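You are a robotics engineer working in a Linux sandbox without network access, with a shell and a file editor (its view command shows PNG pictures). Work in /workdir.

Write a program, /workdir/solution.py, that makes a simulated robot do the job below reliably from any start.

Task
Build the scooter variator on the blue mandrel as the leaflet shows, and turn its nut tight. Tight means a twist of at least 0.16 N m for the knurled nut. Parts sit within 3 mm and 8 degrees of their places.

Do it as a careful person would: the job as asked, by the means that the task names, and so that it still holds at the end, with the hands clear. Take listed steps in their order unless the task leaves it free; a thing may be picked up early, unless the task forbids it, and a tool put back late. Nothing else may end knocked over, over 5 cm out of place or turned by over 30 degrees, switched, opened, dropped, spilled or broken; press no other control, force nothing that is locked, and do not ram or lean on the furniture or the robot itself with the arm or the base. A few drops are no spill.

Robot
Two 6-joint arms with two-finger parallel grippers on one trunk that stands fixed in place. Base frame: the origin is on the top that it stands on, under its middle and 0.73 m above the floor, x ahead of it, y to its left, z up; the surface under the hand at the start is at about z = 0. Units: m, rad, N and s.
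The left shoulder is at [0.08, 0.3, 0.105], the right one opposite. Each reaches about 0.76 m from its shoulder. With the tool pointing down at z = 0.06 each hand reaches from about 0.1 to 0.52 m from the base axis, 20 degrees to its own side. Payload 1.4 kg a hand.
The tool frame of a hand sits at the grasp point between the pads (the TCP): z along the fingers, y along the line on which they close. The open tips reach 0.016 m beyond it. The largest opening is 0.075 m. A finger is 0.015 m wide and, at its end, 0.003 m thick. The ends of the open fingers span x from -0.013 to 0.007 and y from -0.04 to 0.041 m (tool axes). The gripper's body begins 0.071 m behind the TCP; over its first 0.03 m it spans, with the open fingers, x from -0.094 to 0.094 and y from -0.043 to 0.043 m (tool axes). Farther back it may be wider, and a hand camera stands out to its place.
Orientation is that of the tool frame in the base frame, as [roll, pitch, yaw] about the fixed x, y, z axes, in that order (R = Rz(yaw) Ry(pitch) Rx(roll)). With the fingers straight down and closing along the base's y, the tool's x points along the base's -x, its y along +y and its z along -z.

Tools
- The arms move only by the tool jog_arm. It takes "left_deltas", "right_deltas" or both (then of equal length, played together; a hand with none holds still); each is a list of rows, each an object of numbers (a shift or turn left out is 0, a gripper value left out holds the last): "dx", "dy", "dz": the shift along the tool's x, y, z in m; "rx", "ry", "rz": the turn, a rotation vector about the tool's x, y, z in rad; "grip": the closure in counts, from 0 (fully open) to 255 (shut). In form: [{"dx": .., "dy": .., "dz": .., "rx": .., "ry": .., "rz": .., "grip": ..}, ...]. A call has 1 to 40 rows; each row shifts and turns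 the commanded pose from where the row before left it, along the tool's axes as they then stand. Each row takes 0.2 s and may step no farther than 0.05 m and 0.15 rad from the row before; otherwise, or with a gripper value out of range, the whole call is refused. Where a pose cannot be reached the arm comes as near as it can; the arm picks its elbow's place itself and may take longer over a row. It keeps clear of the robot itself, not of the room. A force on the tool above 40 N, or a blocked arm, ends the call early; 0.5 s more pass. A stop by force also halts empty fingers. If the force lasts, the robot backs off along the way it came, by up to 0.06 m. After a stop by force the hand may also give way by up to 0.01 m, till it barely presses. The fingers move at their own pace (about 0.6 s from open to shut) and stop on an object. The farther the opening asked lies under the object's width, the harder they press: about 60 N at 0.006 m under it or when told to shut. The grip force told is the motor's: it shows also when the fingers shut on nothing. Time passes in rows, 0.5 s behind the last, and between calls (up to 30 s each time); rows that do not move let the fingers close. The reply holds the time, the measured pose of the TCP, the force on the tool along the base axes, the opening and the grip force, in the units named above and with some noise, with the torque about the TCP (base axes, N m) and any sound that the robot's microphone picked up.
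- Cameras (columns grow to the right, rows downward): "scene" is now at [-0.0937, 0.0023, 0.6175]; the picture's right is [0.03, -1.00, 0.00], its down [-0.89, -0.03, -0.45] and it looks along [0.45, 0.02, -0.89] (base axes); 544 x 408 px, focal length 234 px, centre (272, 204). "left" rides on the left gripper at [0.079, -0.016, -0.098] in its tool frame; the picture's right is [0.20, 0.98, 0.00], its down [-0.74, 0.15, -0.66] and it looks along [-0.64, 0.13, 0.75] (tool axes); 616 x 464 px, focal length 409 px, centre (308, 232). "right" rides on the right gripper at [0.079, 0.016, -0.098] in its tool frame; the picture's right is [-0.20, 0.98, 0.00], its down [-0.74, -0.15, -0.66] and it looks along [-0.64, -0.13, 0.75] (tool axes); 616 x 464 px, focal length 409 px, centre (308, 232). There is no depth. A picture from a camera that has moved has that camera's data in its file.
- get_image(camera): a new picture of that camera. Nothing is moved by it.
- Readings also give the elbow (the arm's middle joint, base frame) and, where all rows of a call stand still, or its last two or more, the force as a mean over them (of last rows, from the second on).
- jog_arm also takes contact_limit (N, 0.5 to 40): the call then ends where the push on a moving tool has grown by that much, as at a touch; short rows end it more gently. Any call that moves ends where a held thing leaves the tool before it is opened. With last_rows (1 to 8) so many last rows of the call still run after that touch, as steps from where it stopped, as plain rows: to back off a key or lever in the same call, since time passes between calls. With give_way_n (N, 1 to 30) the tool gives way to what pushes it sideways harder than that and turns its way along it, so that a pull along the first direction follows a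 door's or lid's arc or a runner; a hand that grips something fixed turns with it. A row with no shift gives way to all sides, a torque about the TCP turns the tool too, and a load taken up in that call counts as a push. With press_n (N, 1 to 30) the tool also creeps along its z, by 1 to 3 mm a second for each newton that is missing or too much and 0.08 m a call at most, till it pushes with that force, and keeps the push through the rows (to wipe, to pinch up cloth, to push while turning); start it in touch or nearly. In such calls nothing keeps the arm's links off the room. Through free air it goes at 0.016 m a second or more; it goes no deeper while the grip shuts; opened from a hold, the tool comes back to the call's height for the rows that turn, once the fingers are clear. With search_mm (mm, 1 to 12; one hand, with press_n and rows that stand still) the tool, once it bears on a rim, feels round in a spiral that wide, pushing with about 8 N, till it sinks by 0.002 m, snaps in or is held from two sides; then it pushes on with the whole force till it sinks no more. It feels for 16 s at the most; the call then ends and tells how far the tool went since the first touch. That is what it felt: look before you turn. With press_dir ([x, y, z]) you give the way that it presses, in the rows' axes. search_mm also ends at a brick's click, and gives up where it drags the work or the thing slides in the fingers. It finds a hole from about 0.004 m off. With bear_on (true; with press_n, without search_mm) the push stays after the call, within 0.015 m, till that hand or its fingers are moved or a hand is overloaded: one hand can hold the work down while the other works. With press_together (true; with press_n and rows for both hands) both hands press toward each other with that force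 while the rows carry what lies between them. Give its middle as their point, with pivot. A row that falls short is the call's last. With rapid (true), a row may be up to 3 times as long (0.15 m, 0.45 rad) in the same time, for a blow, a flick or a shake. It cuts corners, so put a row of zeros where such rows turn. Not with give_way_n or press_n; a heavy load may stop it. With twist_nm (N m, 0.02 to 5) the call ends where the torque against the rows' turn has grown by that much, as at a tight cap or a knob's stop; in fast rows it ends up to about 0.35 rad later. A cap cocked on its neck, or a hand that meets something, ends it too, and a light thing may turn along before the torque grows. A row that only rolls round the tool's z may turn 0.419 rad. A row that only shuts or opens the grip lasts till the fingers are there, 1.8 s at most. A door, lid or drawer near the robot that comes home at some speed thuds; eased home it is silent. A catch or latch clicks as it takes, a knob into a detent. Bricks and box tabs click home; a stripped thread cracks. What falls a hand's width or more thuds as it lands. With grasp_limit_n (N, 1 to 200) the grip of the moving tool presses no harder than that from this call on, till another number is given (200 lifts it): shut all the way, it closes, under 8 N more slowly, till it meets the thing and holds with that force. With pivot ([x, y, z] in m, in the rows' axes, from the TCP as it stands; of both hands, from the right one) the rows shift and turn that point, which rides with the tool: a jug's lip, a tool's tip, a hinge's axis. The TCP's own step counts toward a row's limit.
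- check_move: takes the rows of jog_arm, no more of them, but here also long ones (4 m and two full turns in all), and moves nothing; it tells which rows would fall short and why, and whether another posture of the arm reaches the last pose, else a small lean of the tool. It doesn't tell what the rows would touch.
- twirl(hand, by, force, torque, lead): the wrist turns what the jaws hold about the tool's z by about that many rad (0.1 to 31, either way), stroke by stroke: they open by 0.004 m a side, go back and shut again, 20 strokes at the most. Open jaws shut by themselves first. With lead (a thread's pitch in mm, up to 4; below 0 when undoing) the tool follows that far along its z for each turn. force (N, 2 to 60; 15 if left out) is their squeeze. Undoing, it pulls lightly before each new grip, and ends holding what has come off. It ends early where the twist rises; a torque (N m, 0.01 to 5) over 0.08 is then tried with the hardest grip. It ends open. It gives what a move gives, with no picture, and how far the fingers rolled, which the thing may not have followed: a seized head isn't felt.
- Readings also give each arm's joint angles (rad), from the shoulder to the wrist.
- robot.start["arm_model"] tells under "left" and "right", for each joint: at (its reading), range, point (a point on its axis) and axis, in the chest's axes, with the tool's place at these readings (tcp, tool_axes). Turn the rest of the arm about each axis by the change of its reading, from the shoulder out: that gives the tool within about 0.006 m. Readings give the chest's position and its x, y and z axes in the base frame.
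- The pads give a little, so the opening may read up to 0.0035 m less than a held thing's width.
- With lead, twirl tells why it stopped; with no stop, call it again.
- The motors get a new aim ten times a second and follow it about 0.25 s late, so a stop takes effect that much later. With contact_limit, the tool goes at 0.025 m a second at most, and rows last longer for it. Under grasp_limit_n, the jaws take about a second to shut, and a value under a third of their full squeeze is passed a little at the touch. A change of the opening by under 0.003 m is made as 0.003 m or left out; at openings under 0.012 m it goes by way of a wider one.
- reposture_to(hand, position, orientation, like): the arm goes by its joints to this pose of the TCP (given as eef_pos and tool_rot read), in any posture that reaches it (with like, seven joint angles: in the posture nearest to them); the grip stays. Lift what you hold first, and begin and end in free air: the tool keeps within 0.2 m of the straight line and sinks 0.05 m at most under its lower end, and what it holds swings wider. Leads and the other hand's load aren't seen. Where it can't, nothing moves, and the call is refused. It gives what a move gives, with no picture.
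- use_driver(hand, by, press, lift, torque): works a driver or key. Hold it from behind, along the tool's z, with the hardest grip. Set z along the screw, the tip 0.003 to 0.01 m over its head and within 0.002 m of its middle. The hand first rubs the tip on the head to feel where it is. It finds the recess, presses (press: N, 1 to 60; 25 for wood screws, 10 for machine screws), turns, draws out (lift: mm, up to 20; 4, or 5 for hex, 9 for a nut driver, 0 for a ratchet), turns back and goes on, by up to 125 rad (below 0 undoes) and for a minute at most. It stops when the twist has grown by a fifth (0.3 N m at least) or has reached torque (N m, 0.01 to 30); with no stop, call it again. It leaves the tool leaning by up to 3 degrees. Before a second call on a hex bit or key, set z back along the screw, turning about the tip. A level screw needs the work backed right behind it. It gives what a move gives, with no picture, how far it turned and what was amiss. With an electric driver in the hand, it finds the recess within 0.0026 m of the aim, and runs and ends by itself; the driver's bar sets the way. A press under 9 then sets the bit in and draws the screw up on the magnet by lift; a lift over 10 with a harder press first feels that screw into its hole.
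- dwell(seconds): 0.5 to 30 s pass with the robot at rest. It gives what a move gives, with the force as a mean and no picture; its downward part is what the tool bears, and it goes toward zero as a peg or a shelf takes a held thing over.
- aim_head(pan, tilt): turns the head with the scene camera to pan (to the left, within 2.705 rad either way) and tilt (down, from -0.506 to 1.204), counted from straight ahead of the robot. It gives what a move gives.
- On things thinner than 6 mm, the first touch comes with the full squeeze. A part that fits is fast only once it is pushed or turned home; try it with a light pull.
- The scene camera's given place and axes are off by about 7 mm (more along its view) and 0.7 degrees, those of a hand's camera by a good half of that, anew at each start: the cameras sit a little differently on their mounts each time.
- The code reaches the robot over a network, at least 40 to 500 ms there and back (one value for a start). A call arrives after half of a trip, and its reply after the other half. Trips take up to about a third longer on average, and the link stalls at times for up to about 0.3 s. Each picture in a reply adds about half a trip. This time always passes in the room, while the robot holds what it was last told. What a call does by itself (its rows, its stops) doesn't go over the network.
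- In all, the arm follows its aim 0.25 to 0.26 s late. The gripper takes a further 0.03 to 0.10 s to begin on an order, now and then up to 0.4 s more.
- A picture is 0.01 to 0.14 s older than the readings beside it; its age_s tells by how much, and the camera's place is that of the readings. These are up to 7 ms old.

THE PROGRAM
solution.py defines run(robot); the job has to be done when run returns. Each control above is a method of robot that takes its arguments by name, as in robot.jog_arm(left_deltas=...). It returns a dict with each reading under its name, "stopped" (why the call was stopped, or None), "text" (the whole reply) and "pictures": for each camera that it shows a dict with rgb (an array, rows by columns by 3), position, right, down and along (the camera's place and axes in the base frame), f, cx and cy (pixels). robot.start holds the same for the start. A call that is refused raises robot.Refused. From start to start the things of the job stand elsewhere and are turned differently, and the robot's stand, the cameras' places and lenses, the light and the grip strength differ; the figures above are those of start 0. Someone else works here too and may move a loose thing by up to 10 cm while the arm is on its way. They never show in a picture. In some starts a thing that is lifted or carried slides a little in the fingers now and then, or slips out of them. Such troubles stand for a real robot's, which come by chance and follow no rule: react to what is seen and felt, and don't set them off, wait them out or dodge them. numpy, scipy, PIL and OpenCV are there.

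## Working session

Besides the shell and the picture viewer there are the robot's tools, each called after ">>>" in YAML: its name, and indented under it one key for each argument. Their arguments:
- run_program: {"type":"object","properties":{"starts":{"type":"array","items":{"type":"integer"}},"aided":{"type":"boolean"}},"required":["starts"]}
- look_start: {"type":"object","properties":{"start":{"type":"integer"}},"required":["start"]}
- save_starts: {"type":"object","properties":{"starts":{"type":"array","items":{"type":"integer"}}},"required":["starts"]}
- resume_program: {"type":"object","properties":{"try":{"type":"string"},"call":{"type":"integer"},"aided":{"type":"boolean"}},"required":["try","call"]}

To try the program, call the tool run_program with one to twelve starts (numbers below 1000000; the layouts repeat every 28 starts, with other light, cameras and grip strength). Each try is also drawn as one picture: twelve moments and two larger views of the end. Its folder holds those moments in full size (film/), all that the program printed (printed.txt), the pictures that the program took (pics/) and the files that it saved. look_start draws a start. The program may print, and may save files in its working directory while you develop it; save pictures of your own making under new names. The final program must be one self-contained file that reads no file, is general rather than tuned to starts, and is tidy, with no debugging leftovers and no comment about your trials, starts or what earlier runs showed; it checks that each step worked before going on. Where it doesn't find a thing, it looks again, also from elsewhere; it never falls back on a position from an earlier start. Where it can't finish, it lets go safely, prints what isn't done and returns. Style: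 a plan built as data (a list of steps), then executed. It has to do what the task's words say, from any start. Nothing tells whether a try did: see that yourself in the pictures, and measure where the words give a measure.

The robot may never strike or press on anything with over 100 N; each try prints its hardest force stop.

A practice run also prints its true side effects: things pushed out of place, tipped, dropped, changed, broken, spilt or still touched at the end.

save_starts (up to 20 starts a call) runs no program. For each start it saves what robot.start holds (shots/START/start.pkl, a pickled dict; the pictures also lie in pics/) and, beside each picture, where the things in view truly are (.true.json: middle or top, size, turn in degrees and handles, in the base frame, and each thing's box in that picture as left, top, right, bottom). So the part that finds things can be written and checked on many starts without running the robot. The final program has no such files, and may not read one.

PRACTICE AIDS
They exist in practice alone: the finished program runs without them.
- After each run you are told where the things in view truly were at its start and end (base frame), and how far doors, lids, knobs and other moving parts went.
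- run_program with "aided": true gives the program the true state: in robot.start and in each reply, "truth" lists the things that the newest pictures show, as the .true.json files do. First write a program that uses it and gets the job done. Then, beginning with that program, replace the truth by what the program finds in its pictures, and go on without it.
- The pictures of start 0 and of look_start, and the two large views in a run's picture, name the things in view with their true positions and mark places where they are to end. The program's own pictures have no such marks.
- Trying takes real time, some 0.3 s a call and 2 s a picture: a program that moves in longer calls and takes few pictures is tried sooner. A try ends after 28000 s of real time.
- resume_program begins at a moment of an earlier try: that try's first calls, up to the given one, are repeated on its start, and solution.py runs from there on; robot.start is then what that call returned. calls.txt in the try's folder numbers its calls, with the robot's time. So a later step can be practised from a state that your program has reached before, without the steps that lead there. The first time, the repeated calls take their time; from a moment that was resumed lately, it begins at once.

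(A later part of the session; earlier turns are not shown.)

```bash
cd /workdir && cat src/f_calib.py src/g_fit.py src/h_bench.py src/i_survey.py
```

```text
# ---------------------------------------------------------------- calibration

class OpenFingers:
    """The edges of the wide open fingers as a hand's camera sees them, in the tool's frame."""

    CORNERS = np.array([(7.4, 18.04, -42), (7.28, 6.29, -13.58), (7.07, 1.66, 13.09), (7.07, -1.14, 13.09),
                        (-6.74, -1.14, 11.75), (-46.45, 0.97, -35)]) + [0, WIDEST / 2 / MM, 0]

    def __init__(self):
        lines = [(a * [1, side, 1], b * [1, side, 1], count) for side in (1, -1)
                 for a, b, count in zip(self.CORNERS, self.CORNERS[1:], (22, 22, 3, 8, 25))]
        self.points = np.concatenate([np.linspace(a, b, count + 4)[2:-2] for a, b, count in lines]) * MM
        self.tangents = np.concatenate([[unit(b - a)] * count for a, b, count in lines])
        self.hull, self.middle, self.radius, self.height = Hull(self.points / MM), TIPS, 0.06, 0.06

    def outline(self, _eye):
        return self.points, self.tangents


def find_fingers(arm, pictures):
    """Corrects the camera's mount so that the open fingers appear where the best of these pictures has them."""
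    fingers, fits = OpenFingers(), []
    for picture in pictures:
        view = View(picture)
        view.camera = arm.given_mount
        poses = [Pose(unit(TIPS - view.camera.p) * depth * MM) for depth in range(-12, 13, 2)]
        fits += [fit(fingers, pose, [view], freedom((3, 3, 3), (0.4, 0.4, 0.4)))
                 for _, pose in search(fingers, poses, [view], 12 * MM, axes=view.camera.R.T[:2])[:4]]
    best = max(fits, key=lambda found: found.score)
    note('fingers', arm.name, round(best.score, 2), (best.pose(TIPS) - TIPS) * 1e3)  #DEV
    if best.score > 0.5:
        arm.mount = arm.rough_mount = best.pose.inv() @ arm.given_mount


def features(view):
    grey = cv2.GaussianBlur(cv2.cvtColor(view.rgb, cv2.COLOR_RGB2GRAY), (0, 0), 0.9)
    keys, marks = cv2.SIFT_create(900, contrastThreshold=0.01).detectAndCompute(
        cv2.createCLAHE(3, (4, 4)).apply(grey), view.clear_pixels())
    if len(keys) < 2:
        return None
    rays = view.rays(np.array([key.pt for key in keys]) - 0.25)
    return rays, np.sqrt(marks / marks.sum(1, keepdims=True)), np.array([key.size for key in keys])


def matched_features(views):
    """Rows of: the two views' numbers, the ray in each of them, the feature's size, and its height if it is known."""
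    found = [(number, seen) for number, seen in enumerate(map(features, views)) if seen]
    rows = []
    for (i, (rays_i, marks_i, size_i)), (j, (rays_j, marks_j, size_j)) in itertools.combinations(found, 2):
        likeness = marks_i @ marks_j.T
        best = likeness.argmax(1)
        second, first = np.partition(likeness, -2, axis=1)[:, -2:].T
        a = np.flatnonzero((likeness.argmax(0)[best] == np.arange(len(best))) & (1 - first < 0.6 * (1 - second)))
        b = best[a]
        rows.append(np.c_[0 * a + i, 0 * a + j, rays_i[a], rays_j[b], np.maximum(size_i[a], size_j[b]), np.nan * a])
    return np.concatenate(rows)


def ray_miss(origin_a, ray_a, origin_b, ray_b, height):
    """The angles by which two rays miss each other and a known height, and whether they meet in front of the cameras."""
    normal, between = np.cross(ray_a, ray_b), origin_b - origin_a
    spread = norm(normal) + 1e-9
    far_a, far_b = ((np.cross(between, ray) * normal).sum(1) / spread ** 2 for ray in (ray_b, ray_a))
    sound = (np.minimum(far_a, far_b) > 0.08) & (np.maximum(far_a, far_b) < 1.3) & (spread > 0.08)
    above = (origin_a[:, 2] + far_a * ray_a[:, 2] + origin_b[:, 2] + far_b * ray_b[:, 2]) / 2 - height
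    misses = np.c_[(between * normal).sum(1) / spread, np.nan_to_num(above) * spread]
    return misses / (np.hypot(far_a, far_b)[:, None] + 1e-9), sound[:, None]


def calibrate(arms, views, matches):
    """Finds the joint offsets and camera mounts under which the rays to common features meet.

    The unknowns are, for each arm, six offsets, the mount's twist and a shift, and for each view the joints' backlash.
    """
    pair, size, height = matches[:, :2].astype(int), matches[:, 8:9], matches[:, 9]
    spread = np.r_[np.tile([4, 6, 6, 60, 40, 40, 0.3, 0.3, 0.3, 6, 6, 6, 2, 2, 2], len(arms)),
                   np.tile([3, 1.5, 1.5, 2.5, 3, 4], len(views))] * 1e-3
    values = np.zeros(len(spread))
    owns = [np.r_[15 * arms.index(view.arm) + np.arange(15), 15 * len(arms) + 6 * k + np.arange(6)]
            for k, view in enumerate(views)]

    def camera(view, own):
        arm = view.arm
        arm.offsets, arm.mount = own[:6], nudge_about(arm.rough_mount, own[6:12], TIPS)
        arm.shift = own[12:15] + arm.nominal(arm.first_joints).p - arm.nominal(arm.first_joints + own[:6]).p
        view.place(arm.pose(view.q + own[15:]))
        return view.camera

    for turn in range(22):
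        if turn % 7 == 0:
            by_unknown = np.zeros((6 * len(views), len(values)))
            for k, (view, own) in enumerate(zip(views, owns)):
                now = camera(view, values[own])
                by_unknown[6 * k:6 * k + 6, own] = np.transpose(
                    [camera(view, values[own] + 1e-5 * step) - now for step in np.eye(21)]) / 1e-5
        cameras = Pose.stack([camera(view, values[own]) for view, own in zip(views, owns)])
        lines = [part for end, rays in ((0, matches[:, 2:5]), (1, matches[:, 5:8]))
                 for part in (cameras.p[pair[:, end]], np.einsum('nij,nj->ni', cameras.R[pair[:, end]], rays))]
        miss, sound = ray_miss(*lines, height)
        by_camera = []
        for k, step in itertools.product(range(4), 1e-6 * np.eye(3)):
            moved = lines[k] + (np.cross(step, lines[k]) if k % 2 else step)
            by_camera.append((ray_miss(*lines[:k], moved, *lines[k + 1:], height)[0] - miss) / 1e-6)
        scale = max(0.0008, 0.05 * 0.7 ** turn) * np.maximum(1, size / 5)
        weight = sound / (1 + (miss / scale / 1.5) ** 2) / scale / 2
        columns = np.repeat(6 * pair[:, :, None] + np.arange(6), 2, axis=0).ravel()
        slopes = coo_matrix(((np.dstack(by_camera) * weight[..., None]).ravel(),
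                             (np.repeat(np.arange(miss.size), 12), columns)), (miss.size, 6 * len(views))).tocsr()
        values -= np.linalg.solve(by_unknown.T @ (slopes.T @ slopes).toarray() @ by_unknown + np.diag(spread ** -2),
                                  by_unknown.T @ (slopes.T @ (miss * weight).ravel()) + values / spread ** 2)
    for view, own in zip(views, owns):
        camera(view, values[own])
    return int((sound & (abs(miss) < 2 * scale)).all(1).sum())
# ---------------------------------------------------------------- fitting shapes to pictures

def freedom(shift, turn, axes=np.eye(3)):
    """How far a pose may be off along (mm) and about (degrees) these axes, as the columns of a matrix of twists."""
    return np.kron(np.eye(2), axes) * np.r_[np.multiply(shift, MM), np.multiply(turn, DEG)]


def nudge_about(pose, twist, pivot):
    return pose.shifted(-pivot).nudged(twist).shifted(pivot)


def visible_edges(shape, pose, view, screens, margin=0.7 * MM):
    """The shape's edge points and tangents, in its own frame, that the view shows past the screens (shape, pose)."""
    points, tangents = shape.outline(pose.inv()(view.camera.p))
    seen = view.shows(pose(points), margin)
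    for screen, place in screens:
        seen[seen] = ~screen.hides(place.inv()(pose(points[seen])), place.inv()(view.camera.p))
    seen &= norm(np.cross(tangents, unit(points - pose.inv()(view.camera.p)))) > 0.2
    return points[seen], tangents[seen]


def in_picture(view, pose, points, tangents):
    pixels = view.project(pose(points))
    return pixels, unit((view.project(pose(points + 1e-4 * tangents)) - pixels)[:, ::-1] * [1e3, -1e3])


def screens_before(shape, pose, view, screens):
    """Those of the screens that may hide something of the shape."""
    middle, size = pose(shape.middle), shape.radius + shape.height / 2
    return [(screen, place) for screen, place in screens
            if screen.hull.hides(place.inv()([middle]), place.inv()(view.camera.p), size)[0]]


def search(shape, poses, views, reach, screens=(), axes=np.eye(3)[:2]):
    """Shifts each pose along two axes, within reach, to where its edges fit best; gives (score, pose), best first."""
    step = max(reach / 9, 0.6 * MM)
    shifts = np.mgrid[-reach:reach + step / 2:step, -reach:reach + step / 2:step].reshape(2, -1).T @ axes
    sums, counts = np.zeros((len(poses), len(shifts))), np.zeros(len(poses))
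    middle = poses[0](shape.middle)
    for view in views:
        moves = view.project(middle + shifts) - view.project(middle)
        edges = Edges(view, np.concatenate([pose(shape.hull.corners) for pose in poses]), abs(moves).max() + 6)
        field = edges.softened(max(0.5, 0.45 * step * view.f / norm(middle - view.camera.p)))
        near = screens_before(shape, poses[0], view, screens)
        for k, pose in enumerate(poses):
            points, tangents = visible_edges(shape, pose, view, near, min(reach / 2, 2 * MM))
            every = len(points) // 200 + 1
            if len(points):
                pixels, normals = in_picture(view, pose, points[::every], tangents[::every])
                sums[k] += every * edges.sample(field, pixels[:, None] + moves, normals)[0].sum(0)
                counts[k] += len(points)
    scores = sums / (counts + 0.3 * counts.max() + 1)[:, None]
    return sorted(((row.max(), pose.shifted(shifts[row.argmax()])) for row, pose in zip(scores, poses)),
                  key=lambda found: -found[0])


Fit = namedtuple('Fit', 'pose score count')


def fit(shape, pose, views, free, screens=(), reaches=(4, 3, 2, 2, 1.5, 1.5), guess=None):
    """Moves the pose, as far as it is free, till the shape's edges lie on those in the pictures.

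    With several views, each may also be a little off by itself. The guess, if given, is the middle of the freedom.
    """
    pivot, guess = (guess or pose)(shape.middle), guess or pose
    values = np.zeros(6 + 2 * len(views))
    values[:6] = np.linalg.lstsq(free, pose.shifted(-pivot) @ Pose(guess.inv()(pivot)) - Pose(R=guess.R), 1e-6)[0]
    edges = [Edges(view, pose(shape.hull.corners), 20) for view in views]
    near = [screens_before(shape, pose, view, screens) for view in views]
    slack = 1.2 * (len(views) > 1)
    for turn, reach in enumerate(reaches):
        if turn % 3 == 0:
            seen = [visible_edges(shape, pose, view, screens) for view, screens in zip(views, near)]
        matrix, vector, qualities = np.eye(len(values)), -values, []
        for k, (view, (points, tangents)) in enumerate(zip(views, seen)):
            if len(points):
                own = np.r_[:6, 6 + 2 * k, 7 + 2 * k]
                pixels, normals = in_picture(view, pose, points, tangents)
                miss, quality = edges[k].nearest(pixels + slack * values[own[6:]], normals, reach)
                local = (pose(points) - view.camera.p) @ view.camera.R
                pull = np.c_[normals, -(normals * local[:, :2]).sum(1) / local[:, 2]] * view.f / local[:, 2:]
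                pull = pull @ view.camera.R.T
                slopes = np.c_[np.c_[pull, np.cross(pose(points) - pose(shape.middle), pull)] @ free, slack * normals]
                weighted = slopes.T * quality / (1 + (2 * miss / reach) ** 2)
                matrix[np.ix_(own, own)] += weighted @ slopes
                vector[own] += weighted @ miss
                qualities.append(quality)
        values = values + np.linalg.solve(matrix, vector)
        pose = nudge_about(guess, free @ values[:6], pivot)
    qualities = np.concatenate([[], *qualities])
    return Fit(pose, qualities.sum() / (len(qualities) + 10), len(qualities))
# ---------------------------------------------------------------- the bench

def column(foot, top, radius):
    return np.array([[x + centre[0], y + centre[1], centre[2]]
                     for centre in np.linspace(foot, top, int(norm(np.subtract(top, foot)) / 0.012) + 2)
                     for x, y in ring(radius, int(radius / 0.002))])


ROBOT_BODY = np.concatenate([column((0.007, 0, 0.004), (0.007, 0, 0.012), 0.056), column((0.007, 0, 0), (-0.16, 0, 0.6), 0.032),
                   *(column((0.06, y, 0), (0.06, y, 0.14), 0.05) for y in (0.3, -0.3)),
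                   *(column((0.06, y - 0.07, 0.004), (0.06, y + 0.07, 0.004), 0.04) for y in (0.3, -0.3))])
LYING = freedom((8, 8, 1), (0, 0, 15))
PLAIN = 0.38


def ring_mean(image, inner, outer):
    distance = norm(np.dstack(np.indices((2 * int(outer) + 1,) * 2)) - int(outer))
    kernel = np.float32((distance >= inner) & (distance <= outer))
    return cv2.filter2D(image, -1, kernel / kernel.sum())


def colour_spots(kind, views, grid):
    """Places where a patch of the kind's size and colour has bare bench round it, the plainest first."""
    height = kind.heights[0] + min(0.8 * kind.shape.height, 25 * MM)
    sums = np.zeros((3, *grid.shape), np.float32)
    for view in views:
        weight = (1 + ((grid.xy - view.camera.p[:2]) ** 2).sum(-1) / (view.camera.p[2] - height) ** 2) ** -3
        clear = np.float32(view.clear_pixels())
        for total, image in zip(sums, (*view.colours(kind.colour, 'bench'), 1)):
            total += weight * view.from_above(clear * image, grid, height)
    (colour, bare), radius = sums[:2] / (sums[2] + 0.02), kind.shape.radius / grid.cell
    around = 1.2 * radius + 2, 1.2 * radius + 7
    strength = (ring_mean(colour, 0, radius) - 0.5 * ring_mean(colour, *around)) * ring_mean(bare, *around)
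    peaks = (strength > 0.06) & (strength == ndimage.maximum_filter(strength, int(1.2 * radius)))
    return grid.xy[peaks][np.argsort(-strength[peaks])]


def best_views(views, shape, pose, count):
    """The steepest and nearest of the views that show the shape."""
    worth = [view.shows(pose(shape.hull.corners)).mean() ** 2 * (view.camera.p - pose.p)[2]
             / norm(view.camera.p - pose.p) ** 2 for view in views]
    return [views[k] for k in np.argsort(worth)[::-1][:count] if worth[k] > 0.3 * max(worth)]


def colour_share(kind, pose, views):
    """How much of what is seen of the part's upper half has the kind's colour."""
    skin = kind.shape.skin[::len(kind.shape.skin) // 300 + 1]
    skin = skin[pose(skin)[:, 2] > pose.p[2] + 0.4 * min(kind.shape.height, 25 * MM) * pose.R[2, 2]]
    tints = [view.tint_at(pose(skin[~kind.shape.hides(skin, pose.inv()(view.camera.p))])) - view.bench_tint
             for view in views]
    return COLOURS[kind.colour](*np.concatenate(tints).T).sum() / (sum(map(len, tints)) + 5)


class Group:
    """Several shapes that are fitted as one."""

    def __init__(self, members):
        self.members = members
        self.hull = Hull(*(pose(shape.hull.corners) / MM for shape, pose in members))
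        self.radius, self.height = norm(self.hull.corners[:, :2]).max(), self.hull.corners[:, 2].max()
        self.middle = 0.8 * self.height * UP

    def outline(self, eye):
        edges = []
        for shape, pose in self.members:
            points, tangents = shape.outline(pose.inv()(eye))
            seen = np.ones(len(points), bool)
            for other, place in self.members:
                if place is not pose:
                    seen[seen] = ~other.hides(place.inv()(pose(points[seen])), place.inv()(eye))
            edges.append((pose(points[seen]), tangents[seen] @ pose.R.T))
        return map(np.concatenate, zip(*edges))


class Bench:
    """What is known of the bench: the parts and their rests, and points on whatever else stands there."""

    def __init__(self):
        self.parts, self.clutter, self.ground = [], ROBOT_BODY, np.zeros((0, 2))

    def all(self, kind, fitted=None):
        return [part for part in self.parts if part.kind is kind and fitted in (None, part.fitted)]

    def screens(self, *without):
        return [(part.kind.shape, part.pose) for part in self.parts if part not in without]

    def obstacles(self, *without):
        return np.concatenate([self.clutter] + [pose(shape.skin) for shape, pose in self.screens(*without)])

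    def examine(self, kind, xy, views, attitudes, reach, ignored=None):
        """Fits a part of this kind near the place; the score tells how well its edges and its colour agree."""
        stances = kind.stances(attitudes, xy, kind.heights)
        views, screens = best_views(views, kind.shape, stances[0], 5), self.screens(ignored)
        if not views:
            return Fit(stances[0], 0.0, 0)
        rough = search(kind.shape, stances, views[:3], reach, screens)
        fits = [fit(kind.shape, pose, views, LYING, screens) for _, pose in rough[:3]]
        best = max(fits, key=lambda found: found.score)
        return best._replace(score=best.score * fade(colour_share(kind, best.pose, views), -0.1, 0.35))

    def is_vacant(self, kind, pose, ignored=None):
        return all(norm((pose(kind.shape.middle) - part.middle)[:2]) > 0.7 * (kind.shape.radius + part.kind.shape.radius)
                   for part in self.parts if part is not ignored and part.kind in KIT and kind in KIT)

    def find(self, kind, views, grid, count, attitudes, ignored=None):
        """Fits of the kind on the grid, apart from the parts that are known; the search ends at so many plain ones."""
        spots = [xy for xy in colour_spots(kind, views, grid)
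                 if self.is_vacant(kind, kind.resting(attitudes[0], xy), ignored)]
        fits = []
        for xy in spots[:count + 11]:
            fits.append(self.examine(kind, xy, views, attitudes, 4 * MM + kind.shape.radius / 3.5, ignored))
            if len({tuple((found.pose.p / 0.02).round()) for found in fits if found.score > PLAIN}) >= count:
                break
        return [found for found in fits if self.is_vacant(kind, found.pose, ignored)]

    def missing(self):
        return {kind: count - len(self.all(kind)) for kind, count in KIT.items() if count > len(self.all(kind))}

    def take_stock(self, views, grid, rare=False):
        """Adds the missing parts that the views show, the large ones first; gives the places that remain doubtful."""
        doubtful = []
        for large in (True, False):
            fits = [(found, kind) for kind, count in self.missing().items() if (kind.shape.radius > 0.03) == large
                    for found in self.find(kind, views, grid, count, kind.usual + kind.rare * rare)]
            for found, kind in sorted(fits, key=lambda pair: -pair[0].score):
                note('stock', kind.name, found.pose.p * 1e3, round(found.score, 2), kind in self.missing() and self.is_vacant(kind, found.pose)) if found.score > .25 else 0  #DEV
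                if kind in self.missing() and self.is_vacant(kind, found.pose):
                    if found.score > PLAIN:
                        self.parts.append(Part(kind, found.pose))
                    else:
                        doubtful.append(found.pose.p)
        return doubtful

    def matched_parts(self, views):
        """Matches for the calibration: the rays to the parts' middles, whose heights are known."""
        rows = []
        for part in self.parts:
            shape, screens, rays = part.kind.shape, self.screens(part), []
            pose = part.kind.resting(part.pose.R, part.middle[:2], part.support())
            for view in best_views(views, shape, pose, 9):
                start = search(shape, [pose], [view], 8 * MM, screens)[0][1]
                found = fit(shape, start, [view], freedom((8, 8, 0), (0, 0, 5)), screens)
                if found.score > 0.45 and view.shows(pose(shape.points)).mean() > 0.7:
                    rays.append((views.index(view), unit(view.camera.inv()(found.pose(shape.middle)))))
            rows += [[i, j, *a, *b, 3, pose(shape.middle)[2]] for (i, a), (j, b) in itertools.combinations(rays, 2)]
        return np.reshape(rows, (-1, 10))

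    def refit(self, views):
        for part in self.parts:
            found = self.examine(part.kind, part.middle[:2], views, part.kind.usual, 5 * MM, part)
            part.pose = found.pose if found.score > PLAIN else part.pose

    def add_rests(self, views, grid):
        racks = [found for found in self.find(RACK, views, grid, 1, RACK.usual) if found.score > 0.3]
        self.parts += [Part(RACK, found.pose) for found in racks[-1:]]
        for kind, rest in ((FIXED_PULLEY, PULLEY_REST), (SHIM, SHIM_REST)):
            for part in self.all(kind):
                if part.support() > 0:
                    stances = rest.stances(rest.usual, part.middle[:2], [0])
                    seen = best_views(views, rest.shape, stances[0], 4)
                    start = search(rest.shape, stances, seen, 0.6 * MM, self.screens())[0][1]
                    self.parts.append(Part(rest, fit(rest.shape, start, seen, freedom((0.3, 0.3, 0), (0, 0, 8)),
                                                     self.screens()).pose))

    def map_clutter(self, views, grid):
        """Finds what else stands there: it is the space through which no view shows the bare bench or a known part."""
        levels = np.arange(5 * MM, 0.3, 7 * MM)
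        free, ground = np.zeros((len(levels), *grid.shape), bool), np.zeros(grid.shape, np.uint8)
        for view in views:
            bare = np.uint8(view.colours('bench')[0] > 0.4)
            ground |= view.from_above(cv2.erode(bare, np.ones((15, 15))) * view.clear_pixels(), grid, 0.0) > 0
            for shape, pose in self.screens():
                corners = pose(shape.points + 4 * MM * unit(shape.points - shape.middle))
                if view.camera.inv()(corners)[:, 2].min() > 0.05:
                    cv2.fillConvexPoly(bare, cv2.convexHull(view.project(corners).astype(np.int32)), 1)
            bare = cv2.morphologyEx(bare, cv2.MORPH_CLOSE, np.ones((5, 5))) * view.clear_pixels()
            _, labels, sizes, _ = cv2.connectedComponentsWithStats(bare)
            bare = bare * np.float32(sizes[labels, -1] > 6000)
            for level, height in zip(free, levels):
                level |= view.from_above(bare, grid, height) * (height < view.camera.p[2] - 0.03) > 0.9
        to_bare = ndimage.distance_transform_edt(~free[0]) * grid.cell
        self.ground = grid.xy[cv2.erode(cv2.morphologyEx(ground, cv2.MORPH_CLOSE, np.ones((9, 9))), np.ones((15, 15))) > 0]
        ground = cv2.erode(cv2.fillConvexPoly(ground, cv2.convexHull(cv2.findNonZero(ground)), 1), np.ones((7, 7)))
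        solid = np.cumprod(~free, 0) & (levels[:, None, None] < 0.07 + 2.7 * to_bare)
        solid &= (ground | (grid.xy[..., 0] > 0.48)) & (grid.xy[..., 0] > 0.11)
        level, i, j = np.nonzero(solid & ~ndimage.binary_erosion(solid, border_value=1))
        self.clutter = np.r_[ROBOT_BODY, np.c_[grid.xy[i, j], levels[level] + 3 * MM]]
# ---------------------------------------------------------------- the survey

def unknown_bench(middle):
    """Obstacle points that cover whatever may stand on the bench, for moves before it has been seen."""
    x, y = np.mgrid[-0.1:0.8:0.025, -0.9:0.9:0.025].reshape(2, -1)
    return np.r_[ROBOT_BODY, np.c_[x, y, np.maximum(np.interp(x, (0.45, 0.55), (0.15, 0.3)),
                                                    np.interp(middle - y, (0.38, 0.46), (0.15, 0.24)))]]


def bench_tint(views, middle):
    x, y = np.mgrid[0.12:0.42:0.005, -0.25:0.25:0.005].reshape(2, -1)
    return np.median(np.concatenate([view.tint_at(np.c_[x, y + middle, 0 * x]) for view in views]), 0)


def steep_view(arm, target, roll, obstacles):
    """The steepest safe view of a place on the bench, with the camera rolled to about this side."""
    options = sorted(itertools.product(range(0, 46, 9), range(-135, 181, 45), range(-150, 151, 20), (0.35, 0.42, 0.3)),
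                     key=lambda option: option[0] + 0.1 * abs(option[2] - roll) + 200 * abs(option[3] - 0.35))
    for tilt, heading, turn, height in options:
        q = arm.viewpoint(target, height / np.cos(tilt * DEG), heading * DEG, tilt * DEG, turn * DEG)
        if arm.leeway(q) > 0.03 and arm.clearance(q, 0.0, obstacles) > 20 * MM:
            return q
    return None


def survey_stops(arm, middle, obstacles):
    """Steep views of the arm's share of the bench, and slanted ones that bring every joint into play."""
    targets = [np.array([x, y, 0]) for x in (0.08, 0.24, 0.39, 0.53) for y in middle + np.linspace(-0.33, 0.3, 5)]
    targets = [p for p in targets if 0.12 < norm(p - arm.base) < 0.6 and p[1] * arm.side > -0.16]
    stops = [steep_view(arm, p, 100 * (-1) ** k, obstacles) for k, p in enumerate(targets)]
    if targets:
        heading = bearing(np.mean(targets, 0) - arm.base)
        for radius, lean, swing, tip, roll in ((0.2, 15, 0, 0, 0), (0.3, 30, -20, -25, 10), (0.3, 30, 20, 25, -10),
                                               (0.33, 55, -15, 10, 75), (0.33, 55, 15, -10, -75), (0.2, 20, 0, 30, 50)):
            q = arm.posture(heading, radius, 0.23, lean * DEG) + np.array([swing, 0, 0, 0, tip, roll]) * DEG
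            if arm.leeway(q) > 0.03 and arm.clearance(q, 0.0, obstacles) > 20 * MM:
                stops.append(q)
    return [q for q in stops if q is not None]


def tour(arm, stops, obstacles):
    """Pictures from those of the stops that the arm gets to."""
    views = []
    while stops:
        try:
            arm.travel(stops.pop(int(np.argmin([abs(q - arm.q).max() for q in stops]))), obstacles)
            views.append(arm.look())
        except Trouble as trouble:
            print(f'A view is left out: {trouble}.')
    return views


def mandrel_side(pictures):
    """The y of the bluest round patch that the head's pictures show on the bench; None if there is none."""
    views = [View(picture) for picture in pictures]
    for view in views:
        view.bench_tint = bench_tint(views, 0.05)
    spots = colour_spots(MANDREL, views, Grid((0.12, -0.5), (0.4, 1.15), 4 * MM))
    return spots[0][1] if len(spots) else None
```

```bash
cd /workdir && cat src/j_plan.py src/k_job.py src/z_plan.py dev.py t11.py t10.py
```

```text
# ---------------------------------------------------------------- choosing grips

Hold = namedtuple('Hold', 'cost tool spare')
Plan = namedtuple('Plan', 'cost grip pick place')
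Goal = namedtuple('Goal', 'poses lift')
OPENING, LET_GO = 12 * MM, 7 * MM


def entry(tool, kind):
    """The shift from a grip to where the open fingers are clear of the part."""
    level = -unit(tool.R[..., 2] * [1, 1, 0]) * 28 * MM
    return np.where(abs(tool.R[..., 2:, 1]) > 0.7, level, (min(kind.shape.height, 20 * MM) + 12 * MM) * UP)


def strain(arm, tools, shifts):
    """How awkward these tool poses, and the same shifted, are for the arm; infinite where it cannot take them."""
    joints = [arm.joints(tools.shifted(shift)) for shift in shifts]
    leeway = np.min([arm.leeway(q) for q in joints], 0)
    cost = 0.4 * fade(leeway, 0.25, 0.0) + 0.04 * abs(joints[0][..., 5]) + 0.1 * abs(joints[0][..., 4] - np.pi / 2)
    return np.where(leeway > 0.0, cost + 0.5 * fade(joints[0][..., 2], 0.9, 0.4), np.inf)


def best_hold(costs, tools, judge, limit):
    """The cheapest of the tool poses, once the judge has added its cost (and any spare height) to each."""
    best = Hold(limit, None, 0.0)
    for k in np.argsort(costs):
        if costs[k] >= best.cost:
            break
        cost, spare = judge(tools[k])
        if costs[k] + cost < best.cost:
            best = Hold(costs[k] + cost, tools[k], spare)
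    return best


def crowding(room):
    return 0.5 * fade(room, 4 * MM, 0.8 * MM) if room > 0.8 * MM else np.inf


def nearby(obstacles, poses):
    return obstacles[norm(obstacles[:, :2] - poses.p[:, :2].mean(0)) < 0.33]


def plan_place(arm, grip, goal, obstacles, limit=np.inf):
    """How to put the part, held with this grip, at one of the goal's poses; it may be let go a little above."""
    def judge(tool):
        for spare in np.array([0, 1.5, 3, 5, 8, 12, 17, 23]) * MM:
            if spare <= goal.lift / 3:
                room = arm.clearance(arm.joints(tool.raised(spare)), grip.width + LET_GO, obstacles)
                if room > 0.8 * MM:
                    above = (arm.clearance(arm.joints(tool.raised(goal.lift * share)), grip.width + LET_GO, obstacles)
                             for share in (0.35, 0.7, 1))
                    return crowding(min(room, *above)) + spare / 0.02, spare
        return np.inf, 0.0

    tools = goal.poses @ grip.tool
    return best_hold(strain(arm, tools, (0, goal.lift * UP)), tools, judge, limit)


def plan_move(arm, kind, pose, goal, obstacles, limit=3.0):
    """The best way for this arm to take a part from its pose to the goal; None if there is none."""
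    def picks(grip):
        tools = pose @ kind.likenesses @ grip.tool
        return strain(arm, tools, (0, entry(tools, kind), 35 * MM * UP)), tools

    def judge(tool):
        q, outside = arm.joints(tool), arm.joints(tool.shifted(entry(tool, kind)))
        room = arm.clearance(q, grip.width + OPENING, around_pick)
        if room > 0.8 * MM and arm.clearance(q, grip.width + 5 * MM, around_pick) > 0:
            return crowding(min(room, arm.clearance(outside, grip.width + OPENING, around_pick) - 2 * MM)), 0.0
        return np.inf, 0.0

    around_pick, around_place = nearby(np.r_[obstacles, pose(kind.shape.skin)], pose @ kind.likenesses), nearby(obstacles, goal.poses)
    places = [strain(arm, goal.poses @ grip.tool, (0, goal.lift * UP)).min() for grip in kind.grips]
    least = [grip.cost + picks(grip)[0].min() + place for grip, place in zip(kind.grips, places)]
    best = Plan(limit, None, None, None)
    for k in np.argsort(least):
        if least[k] >= best.cost - 0.05:
            break
        grip = kind.grips[k]
        pick = best_hold(*picks(grip), judge, best.cost - grip.cost - places[k])
        place = pick.tool and plan_place(arm, grip, goal, around_place, best.cost - grip.cost - pick.cost)
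        if place and place.tool:
            best = Plan(grip.cost + pick.cost + place.cost, grip, pick, place)
    return best if best.grip else None
# ---------------------------------------------------------------- the job

SEATS = {FIXED_PULLEY: 0.034, SHIM: 0.055, BOSS: 0.059, SLIDING_PULLEY: 0.055, RAMP_PLATE: 0.088, SPACER: 0.106, NUT: 0.116}


class Lost(Trouble):
    """A part is not where it was thought to be."""

    def __init__(self, part, what):
        super().__init__(f'the {part.kind.name} {what}')
        self.part = part


def alike(kind, poses):
    """All the poses that look like these."""
    both = Pose.stack(poses)[:, None] @ kind.likenesses
    return Pose(both.p.reshape(-1, 3), both.R.reshape(-1, 3, 3))


def nearest_alike(kind, poses, pose):
    """The pose that looks like one of these and differs least from the given one."""
    options = alike(kind, poses)
    best = options[np.argmin(norm(options.p - pose.p)[:] * 30 - (options.R * pose.R).sum((1, 2)))]
    return best if kind.period else best @ spin(log(best.R.T @ pose.R)[2])


class Job:
    def __init__(self, robot):
        self.robot, self.bench = robot, Bench()
        self.arms = self.left, self.right = Arm(robot, 'left'), Arm(robot, 'right')
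        self.mandrel = self.surveyed = None

    # ------------------------------------------------ finding things

    def survey(self):
        """Calibrates the arms, finds all the parts and maps the rest of the bench."""
        guess = mandrel_side([self.robot.start['pictures']['scene']])
        for arm in self.arms:
            arm.rise()
            arm.grip(0)
            arm.park(unknown_bench(guess or 0.0))
        if cached(self): return  #DEV
        middle = mandrel_side([self.robot.start['pictures']['scene'],
                               self.robot.get_image(camera='scene')['pictures']['scene']]) or 0.2
        views, obstacles = [], unknown_bench(middle)
        for arm in self.arms:
            own = tour(arm, survey_stops(arm, middle, obstacles), obstacles)
            arm.park(obstacles)
            arm.bench_tint = bench_tint(own, middle) if own else None
            for view in own:
                view.bench_tint = arm.bench_tint
            views += own
        grid, matches = Grid((-0.05, middle - 0.45), (0.72, 0.85), 2 * MM), matched_features(views)
        calibrate(self.arms, views, matches)
        self.bench.take_stock(views, grid)
        calibrate(self.arms, views, np.r_[matches, self.bench.matched_parts(views)])
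        self.bench.refit(views)
        self.bench.take_stock(views, grid, rare=True)
        if self.bench.missing():
            raise Trouble('not found: ' + ', '.join(kind.name for kind in self.bench.missing()))
        self.bench.add_rests(views, grid)
        self.bench.map_clutter(views, Grid((-0.1, middle - 0.55), (0.8, 1.05), 6 * MM))
        dump('cache', (self.arms, self.bench))  #DEV
        self.begin()

    def begin(self):
        self.mandrel, = self.bench.all(MANDREL)
        self.mandrel.fitted, self.surveyed = True, Pose(self.mandrel.pose.p * [1, 1, 0])
        self.mandrel.pose = self.surveyed

    def stack(self):
        return [part for part in self.bench.parts if part.fitted]

    def see_part(self, part, view):
        """Corrects a loose part's pose from a close picture."""
        shape, screens = part.kind.shape, self.bench.screens(part)
        turns = np.array([0, -1, 1]) * min(10 * DEG, 3 * MM / shape.radius)
        start = search(shape, [part.pose.turned(turn, part.middle) for turn in turns], [view], 6 * MM, screens)[0][1]
        found = fit(shape, start, [view], freedom((3, 3, 0.8), (0.4, 0.4, 10)), screens)
        show('part', view, part, found, screens)  #DEV
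        if found.score < 0.3:
            raise Lost(part, 'is no longer in its place')
        part.pose = found.pose

    def see_hold(self, arm, view, first=False):
        """Corrects the pose of the held part in the hand."""
        part, shape = arm.held, arm.held.kind.shape
        guess = view.tool @ arm.in_hand
        sideways = part.kind is FIXED_PULLEY
        free = freedom((3, 3 if sideways else 0.4, 3), (8, 8, 8) if sideways else (2.5, 8, 2.5), view.tool.R)
        found = fit(shape, guess, [view], free, reaches=(6, 4, 3, 2, 2, 1.5))
        if first or found.score < 0.8 * part.score:
            axis = view.tool.R[:, 0 if sideways else 1]
            poses = [nudge_about(guess, np.r_[0, 0, 0, axis * turn * DEG], view.tool([0, 0, 0.011]))
                     for turn in np.arange(-4, 5) * (3 if sideways else 6)]
            fits = [fit(shape, pose, [view], free, reaches=(6, 4, 3, 2, 2, 1.5))
                    for _, pose in search(shape, poses, [view], 5 * MM, axes=view.tool.R.T[::2])[:3]]
            found = max(fits + [found], key=lambda found: found.score)
        show('hold', view, part, found, (), guess)  #DEV
        if found.score < 0.25:
            raise Trouble(f'the {part.kind.name} is not seen in the hand')
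        part.pose, part.score, arm.in_hand = found.pose, found.score, view.tool.inv() @ found.pose

    def see_stack(self, view):
        """Moves the mandrel and all that is on it to where this picture has them."""
        held, base = view.arm.held, self.mandrel.pose
        group = Group([(part.kind.shape, base.inv() @ part.pose) for part in self.stack()])
        screens = [(held.kind.shape, held.pose)] if held else []
        start = search(group, [base], [view], 4 * MM, screens)[0][1]
        found = fit(group, start, [view], freedom((1.5, 1.5, 1), (0.25, 0.25, 0)), screens, guess=self.surveyed)
        show('stack', view, group, found, screens, self.surveyed)  #DEV
        if found.score < 0.2:
            raise Trouble('the mandrel is not seen')
        for part in self.stack():
            part.pose = found.pose @ base.inv() @ part.pose

    # ------------------------------------------------ handling things

    def travel(self, arm, tool):
        arm.travel(arm.joints(tool), self.bench.obstacles(arm.held))

    def pick(self, arm, part, plan):
        kind, width, tool = part.kind, plan.grip.width, plan.pick.tool
        on_part, outside = part.pose.inv() @ tool, entry(tool, kind)
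        arm.grip(width + OPENING)
        self.travel(arm, tool.shifted(outside))
        for _ in range(3):
            arm.settle(tool.shifted(outside), point=(0, 0, 0.012))
            self.see_part(part, arm.look())
            tool = part.pose @ on_part
            error = tool.shifted(outside) - arm.pose()
            if norm(error[:2]) < 2 * MM and norm(error[3:]) < 3 * DEG:
                break
        arm.go_straight(tool, 8 * MM, learn=0.3)
        if norm((tool - arm.pose())[:3]) > 1.5 * MM:
            arm.go_straight(tool)
        note('at grip', (tool - arm.pose()) * 1e3)  #DEV
        if norm((tool - arm.pose())[:3]) > 4 * MM:
            arm.go_straight(tool.shifted(outside))
            raise Trouble(f'something is in the way at the {kind.name}')
        arm.grip(0)
        arm.held, arm.in_hand = part, arm.pose().inv() @ part.pose
        arm.in_hand.p[1] = on_part.inv().p[1] + (arm.in_hand.R - on_part.R.T)[1] @ -on_part.p
        note('gap', arm.gap * 1e3, width * 1e3)  #DEV
        arm.go_straight(arm.pose().raised(35 * MM), 7 * MM, learn=0.5)
        if not width - 5 * MM < arm.gap < width + 4 * MM:
            raise Lost(part, 'was missed')
        self.see_hold(arm, arm.look(), first=True)

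    def seats(self, kind):
        return [self.mandrel.pose @ Pose(SEATS[kind] * UP)]

    def goal(self, kind):
        return Goal(alike(kind, self.seats(kind)), SHAFT_TOP + 7 * MM - SEATS[kind])

    def aim(self, arm, tool, lift, within):
        """Brings the held part over its seat, by pictures that show both; gives the tool's pose at the seat."""
        kind = arm.held.kind
        for _ in range(5):
            middle = arm.in_hand(kind.shape.middle)
            arm.settle(tool.raised(lift), within, middle)
            view, wanted = arm.look(), tool @ arm.in_hand
            self.see_hold(arm, view)
            self.see_stack(view)
            seat = nearest_alike(kind, self.seats(kind), wanted)
            tool, error = seat @ arm.in_hand.inv(), seat(kind.shape.middle) - arm.held.middle
            error, askew = error @ rot_z(-arm.side * arm.q[0]), norm((seat - arm.held.pose)[3:])
            note('aim', error * 1e3 + lift * 1e3 * UP, round(askew / DEG, 1))  #DEV
            if (abs(error[:2]) < within).all() and askew < 2 * DEG:
                break
        return tool

    def lower(self, arm, tool, heights):
        """Lowers the tool through these heights, feeling round where it is held up; gives the height that it gets to."""
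        for height in heights:
            arm.go_straight(tool.raised(height), 5 * MM)
            for radius in (1.0, 2.0, 3.0):
                short = (arm.pose().p - tool.p)[2] - height
                note('lower', round(height * 1e3), (arm.pose() - tool.raised(height)) * 1e3)  #DEV
                if short < 3 * MM:
                    break
                press = tool.raised(max(height, height + short - 5 * MM))
                arm.follow([arm.joints(press.shifted([*xy, 0])) for xy in ring(radius * MM, 8)])
            else:
                break
            tool = tool.shifted((arm.pose().p - tool.p) * [0.5, 0.5, 0])
        return (arm.pose().p - tool.p)[2]

    def let_go(self, arm, lift):
        """Opens the fingers and takes them away."""
        part, tool = arm.held, arm.pose()
        arm.grip(arm.gap + LET_GO + 2 * MM)
        arm.held = None
        if part.kind is FIXED_PULLEY:
            arm.go_straight(tool.shifted(entry(tool, part.kind)), 7 * MM)
        arm.go_straight(arm.pose().raised(lift), 12 * MM)

    def put_on(self, kind):
        """Takes a part that goes over the shaft and lowers it to its seat."""
        arm, (part,), goal = self.left, self.bench.all(kind), self.goal(kind)
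        plan = plan_move(arm, kind, part.pose, goal, self.bench.obstacles(part))
        if not plan:
            raise Trouble(f'no grip on the {kind.name}')
        note('plan', kind.name, kind.grips.index(plan.grip), round(plan.cost, 2), plan.place.spare, arm.joints(plan.pick.tool), arm.joints(plan.place.tool))  #DEV
        self.pick(arm, part, plan)
        place = plan_place(arm, Grip(arm.in_hand.inv(), plan.grip.width, 0), goal, self.bench.obstacles(part))
        if not place.tool:
            raise Trouble(f'the {kind.name} is held askew')
        self.travel(arm, place.tool.raised(goal.lift + 4 * MM))
        tool = self.aim(arm, place.tool, goal.lift, (0.8 * MM, 0.6 * MM))
        top = SHAFT_TOP - SEATS[kind] - (9 * MM if kind is FIXED_PULLEY else 0)
        height = self.lower(arm, tool, [*np.arange(top - 6 * MM, place.spare + 3 * MM, -9 * MM), place.spare])
        note('lowered', height * 1e3, place.spare * 1e3)  #DEV
        if height > top - 3 * MM:
            raise Trouble(f'the {kind.name} does not go over the shaft')
        wanted = tool @ arm.in_hand
        self.let_go(arm, goal.lift - height + 10 * MM)
        part.pose, part.fitted = wanted, True
        self.see_stack(arm.look())
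# ---------------------------------------------------------------- the plan

Step = namedtuple('Step', 'name action arguments')

PLAN = [
    Step('find the parts', Job.survey, ()),
    Step('put on the fixed pulley', Job.put_on, (FIXED_PULLEY,)),
    Step('put on the shim', Job.put_on, (SHIM,)),
    Step('put on the boss', Job.put_on, (BOSS,)),
    Step('put on the sliding pulley', Job.put_on, (SLIDING_PULLEY,)),
]


def run(robot):
    job = Job(robot)
    for number, step in enumerate(PLAN):
        job = checkpoint(job, number)  #DEV
        if job is None: return  #DEV
        if number < job.first: continue  #DEV
        try:
            step.action(job, *step.arguments)
        except Trouble as trouble:
            print(f'{step.name}: {trouble}')
            return


# ================= development harness (not in the final file)
import pickle, sys, time, io, os
np.set_printoptions(precision=1, suppress=True, linewidth=220)
_LOG = []
def note(*a):
    with open('notes.txt', 'a') as f: print(f'[{_R.n if _R else 0} {_R.clock if _R else 0:.0f}]', *a, file=f)
_R = None
class _P(pickle.Pickler):
    def persistent_id(self, o):
        if isinstance(o, _Robot): return 'robot'
        if type(o).__name__ == 'Kind': return 'kind:' + o.name
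        if isinstance(o, type) and globals().get(o.__name__) is o: return 'class:' + o.__name__
    def reducer_override(self, o):
        if globals().get(type(o).__name__) is type(o) and type(o).__name__ in ('Pose', 'Arm', 'View', 'Part', 'Bench', 'Job'):
            return object.__new__, (type(o),), o.__dict__
        return NotImplemented
class _U(pickle.Unpickler):
    def persistent_load(self, k):
        if k == 'robot': return _R
        if k.startswith('kind:'): return [x for x in globals().values() if type(x).__name__ == 'Kind' and x.name == k[5:]][0]
        return globals()[k[6:]]
def dump(name, o):
    with open(name + '.pkl', 'wb') as f: _P(f).dump(o)
def undump(path):
    with open(path, 'rb') as f: return _U(f).load()
class _Robot:
    def __init__(s, r): s.r, s.start, s.Refused, s.n, s.clock, s.truth = r, r.start, r.Refused, 0, 0, None
    def __getattr__(s, k):
        def call(**kw):
            s.n += 1
            o = getattr(s.r, k)(**kw); s.clock = o.get('clock', s.clock); s.last = o
            if o.get('truth'): s.truth = o['truth']
            head = o['text'].split('clock')[0].strip()
            with open('texts.txt', 'a') as f: print(s.n, s.clock, k, head[:400].replace('\n', ' | '), [x for x in o['text'].split('\n') if 'sound' in x], file=f)
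            return o
        return call
import json, glob
CFG = json.load(open('/workdir/cfg.json')) if os.path.exists('/workdir/cfg.json') else {}
def start_number(): return int(os.getcwd().split('start')[-1].split('_')[0])
def cached(job):
    path = f'/workdir/cache/{start_number()}.pkl'
    if not CFG.get('cache') or not os.path.exists(path): return False
    arms, job.bench = undump(path)
    for a, b in zip(job.arms, arms): a.offsets, a.shift, a.mount, a.bench_tint = b.offsets, b.shift, b.mount, b.bench_tint
    job.begin()
    return True
def checkpoint(job, number):
    if number == 0:
        job.first = 0
        if CFG.get('resume'):
            job = undump('/workdir/runs/' + CFG['resume']); _R.n = job.calls
            for a in job.arms: a.read(_R.start) if 'left_eef_pos' in _R.start else 0
    elif number > job.first:
        job.first, job.calls = number, _R.n; dump(f'job{number}_call{_R.n}', job)
    if number >= job.first: note('=====', number, PLAN[number].name)
    return None if number > CFG.get('last', 99) else job
def overlay(view, shape, pose, screens=(), zoom=300, pad=14):
    uv = view.project(pose(shape.hull.corners)); lo = np.clip(uv.min(0) - pad, 0, view.size - 30).astype(int); hi = np.clip(uv.max(0) + pad, lo + 30, view.size).astype(int)
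    im = view.rgb[lo[1]:hi[1], lo[0]:hi[0], ::-1]; im = (255 * (im / max(120, np.percentile(im, 99.5))).clip(0, 1) ** .7).astype(np.uint8); z = zoom / max(im.shape[:2]); im = cv2.resize(im, None, fx=z, fy=z, interpolation=cv2.INTER_CUBIC)
    for u in (view.project(pose(visible_edges(shape, pose, view, screens)[0])) - lo + .5) * z - .5: cv2.circle(im, tuple(np.round(u * 4).astype(int)), 3, (255, 0, 255), -1, cv2.LINE_AA, 2)
    return im[::-1, ::-1].copy()
def show(tag, view, thing, found, screens=(), before=None):
    shape = thing.kind.shape if hasattr(thing, 'kind') else thing; before = before or thing.pose; name = thing.kind.name if hasattr(thing, 'kind') else ''
    d = np.r_[(found.pose(shape.middle) - before(shape.middle)) * 1e3, (found.pose - before)[3:] / DEG]
    if tag == 'hold': d = np.r_[d[:3] @ view.tool.R, d[3:] @ view.tool.R]
    note(tag, name, round(found.score, 2), found.count, d)
    if not _R: return
    os.makedirs('ov', exist_ok=True); im = overlay(view, shape, found.pose, screens, 380); cv2.putText(im, f'{_R.n} {tag} {found.score:.2f}', (3, 14), 0, .5, (0, 255, 255)); cv2.imwrite(f'ov/{_R.n:04d}_{tag}.jpg', im)
    if CFG.get('views'): dump(f'ov/{_R.n:04d}_{tag}', (view, thing if name else None, found.pose, before))
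    for t in (_R.truth or []) if name and tag != 'stack' else []:
        if name in t['name'] and 'rest' not in t['name'] and norm(found.pose(shape.middle) - t['centre']) < .03: note('   truth', (found.pose(shape.middle) - t['centre']) * 1e3, 'tilt', t['tilt'], round(angle_between(found.pose.R[:, 2], UP) / DEG, 1), 'yaw', t['yaw'], round(found.pose.yaw / DEG, 1))
_run = run
def run(robot):
    global _R
    _R = _Robot(robot); t = time.time()
    try: _run(_R)
    except Exception:
        import traceback; note(traceback.format_exc()); raise
exec(open('off.py').read())
np.set_printoptions(precision=1,suppress=True,linewidth=200)
for k in map(int,sys.argv[1:]):
    arms,B=undump(f'cache/{k}.pkl');J=object.__new__(Job);J.bench=B;J.arms=J.left,J.right=arms;J.begin()
    print('start',k,'mandrel',J.mandrel.pose.p*1e3)
    for kind in (FIXED_PULLEY,SHIM,BOSS,SLIDING_PULLEY,SPACER,NUT):
        part,=B.all(kind);t0=time.time();goal=J.goal(kind)
        plan=plan_move(J.left,kind,part.pose,goal,B.obstacles(part))
        if plan: print('  ',kind.name,part.pose.p*1e3,'grip',kind.grips.index(plan.grip),round(plan.cost,2),round(plan.pick.cost,2),round(plan.place.cost,2),plan.place.spare,J.left.joints(plan.pick.tool)/DEG,J.left.joints(plan.place.tool)/DEG,round(time.time()-t0,1))
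        else: print('  ',kind.name,part.pose.p*1e3,'NONE',round(time.time()-t0,1))
        part.pose,part.fitted=J.seats(kind)[0],True
exec(open('off.py').read())
_n=note;note=lambda *a:0
for k in map(int,sys.argv[1:]):
    arms,views,m=cal2(k);scene=views[-1];views=views[:-1];B=Bench();grid=Grid((-.05,m[1]-.45),(.72,.85),.002)
    st=pickle.load(open(f'shots/{k}/start.pkl','rb'))['pictures'];note=print
    for a in arms: a.rough_mount=a.given_mount;find_fingers(a,[st[a.name]])
    note=lambda *a:0
    M=np.load(f'runs/008_start{k}/m.npy');M=np.c_[M,np.nan*M[:,0]];n0=calibrate(arms,views,M);B.take_stock(views,grid)
    n1=calibrate(arms,views,np.r_[M,B.matched_parts(views)]);B.refit(views);B.take_stock(views,grid);B.add_rests(views,grid)
    B.map_clutter(views,Grid((-.1,m[1]-.55),(.8,1.05),.006))
    for a in arms: a.bench_tint=next((v.bench_tint for v in views if v.arm is a),None)
    dump(f'cache/{k}',(arms,B));E=[]
    for t in truth(k):
        if t['name'] in KEY:
            ps=B.all(KIND[KEY[t['name']]]);E.append(min((p.middle-t['centre'] for p in ps),key=norm) if ps else np.full(3,np.nan))
    E=np.array(E)*1e3
    print(k,n0,n1,B.missing(),'err',E.mean(0),E.std(0),'tip',(arms[0].mount@arms[0].rough_mount.inv())(TIPS)*1e3-TIPS*1e3,'shift',arms[0].shift*1e3,[round(p.pose.p[2]*1e3,1) for p in B.all(RACK)],len(B.ground),flush=True)
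```

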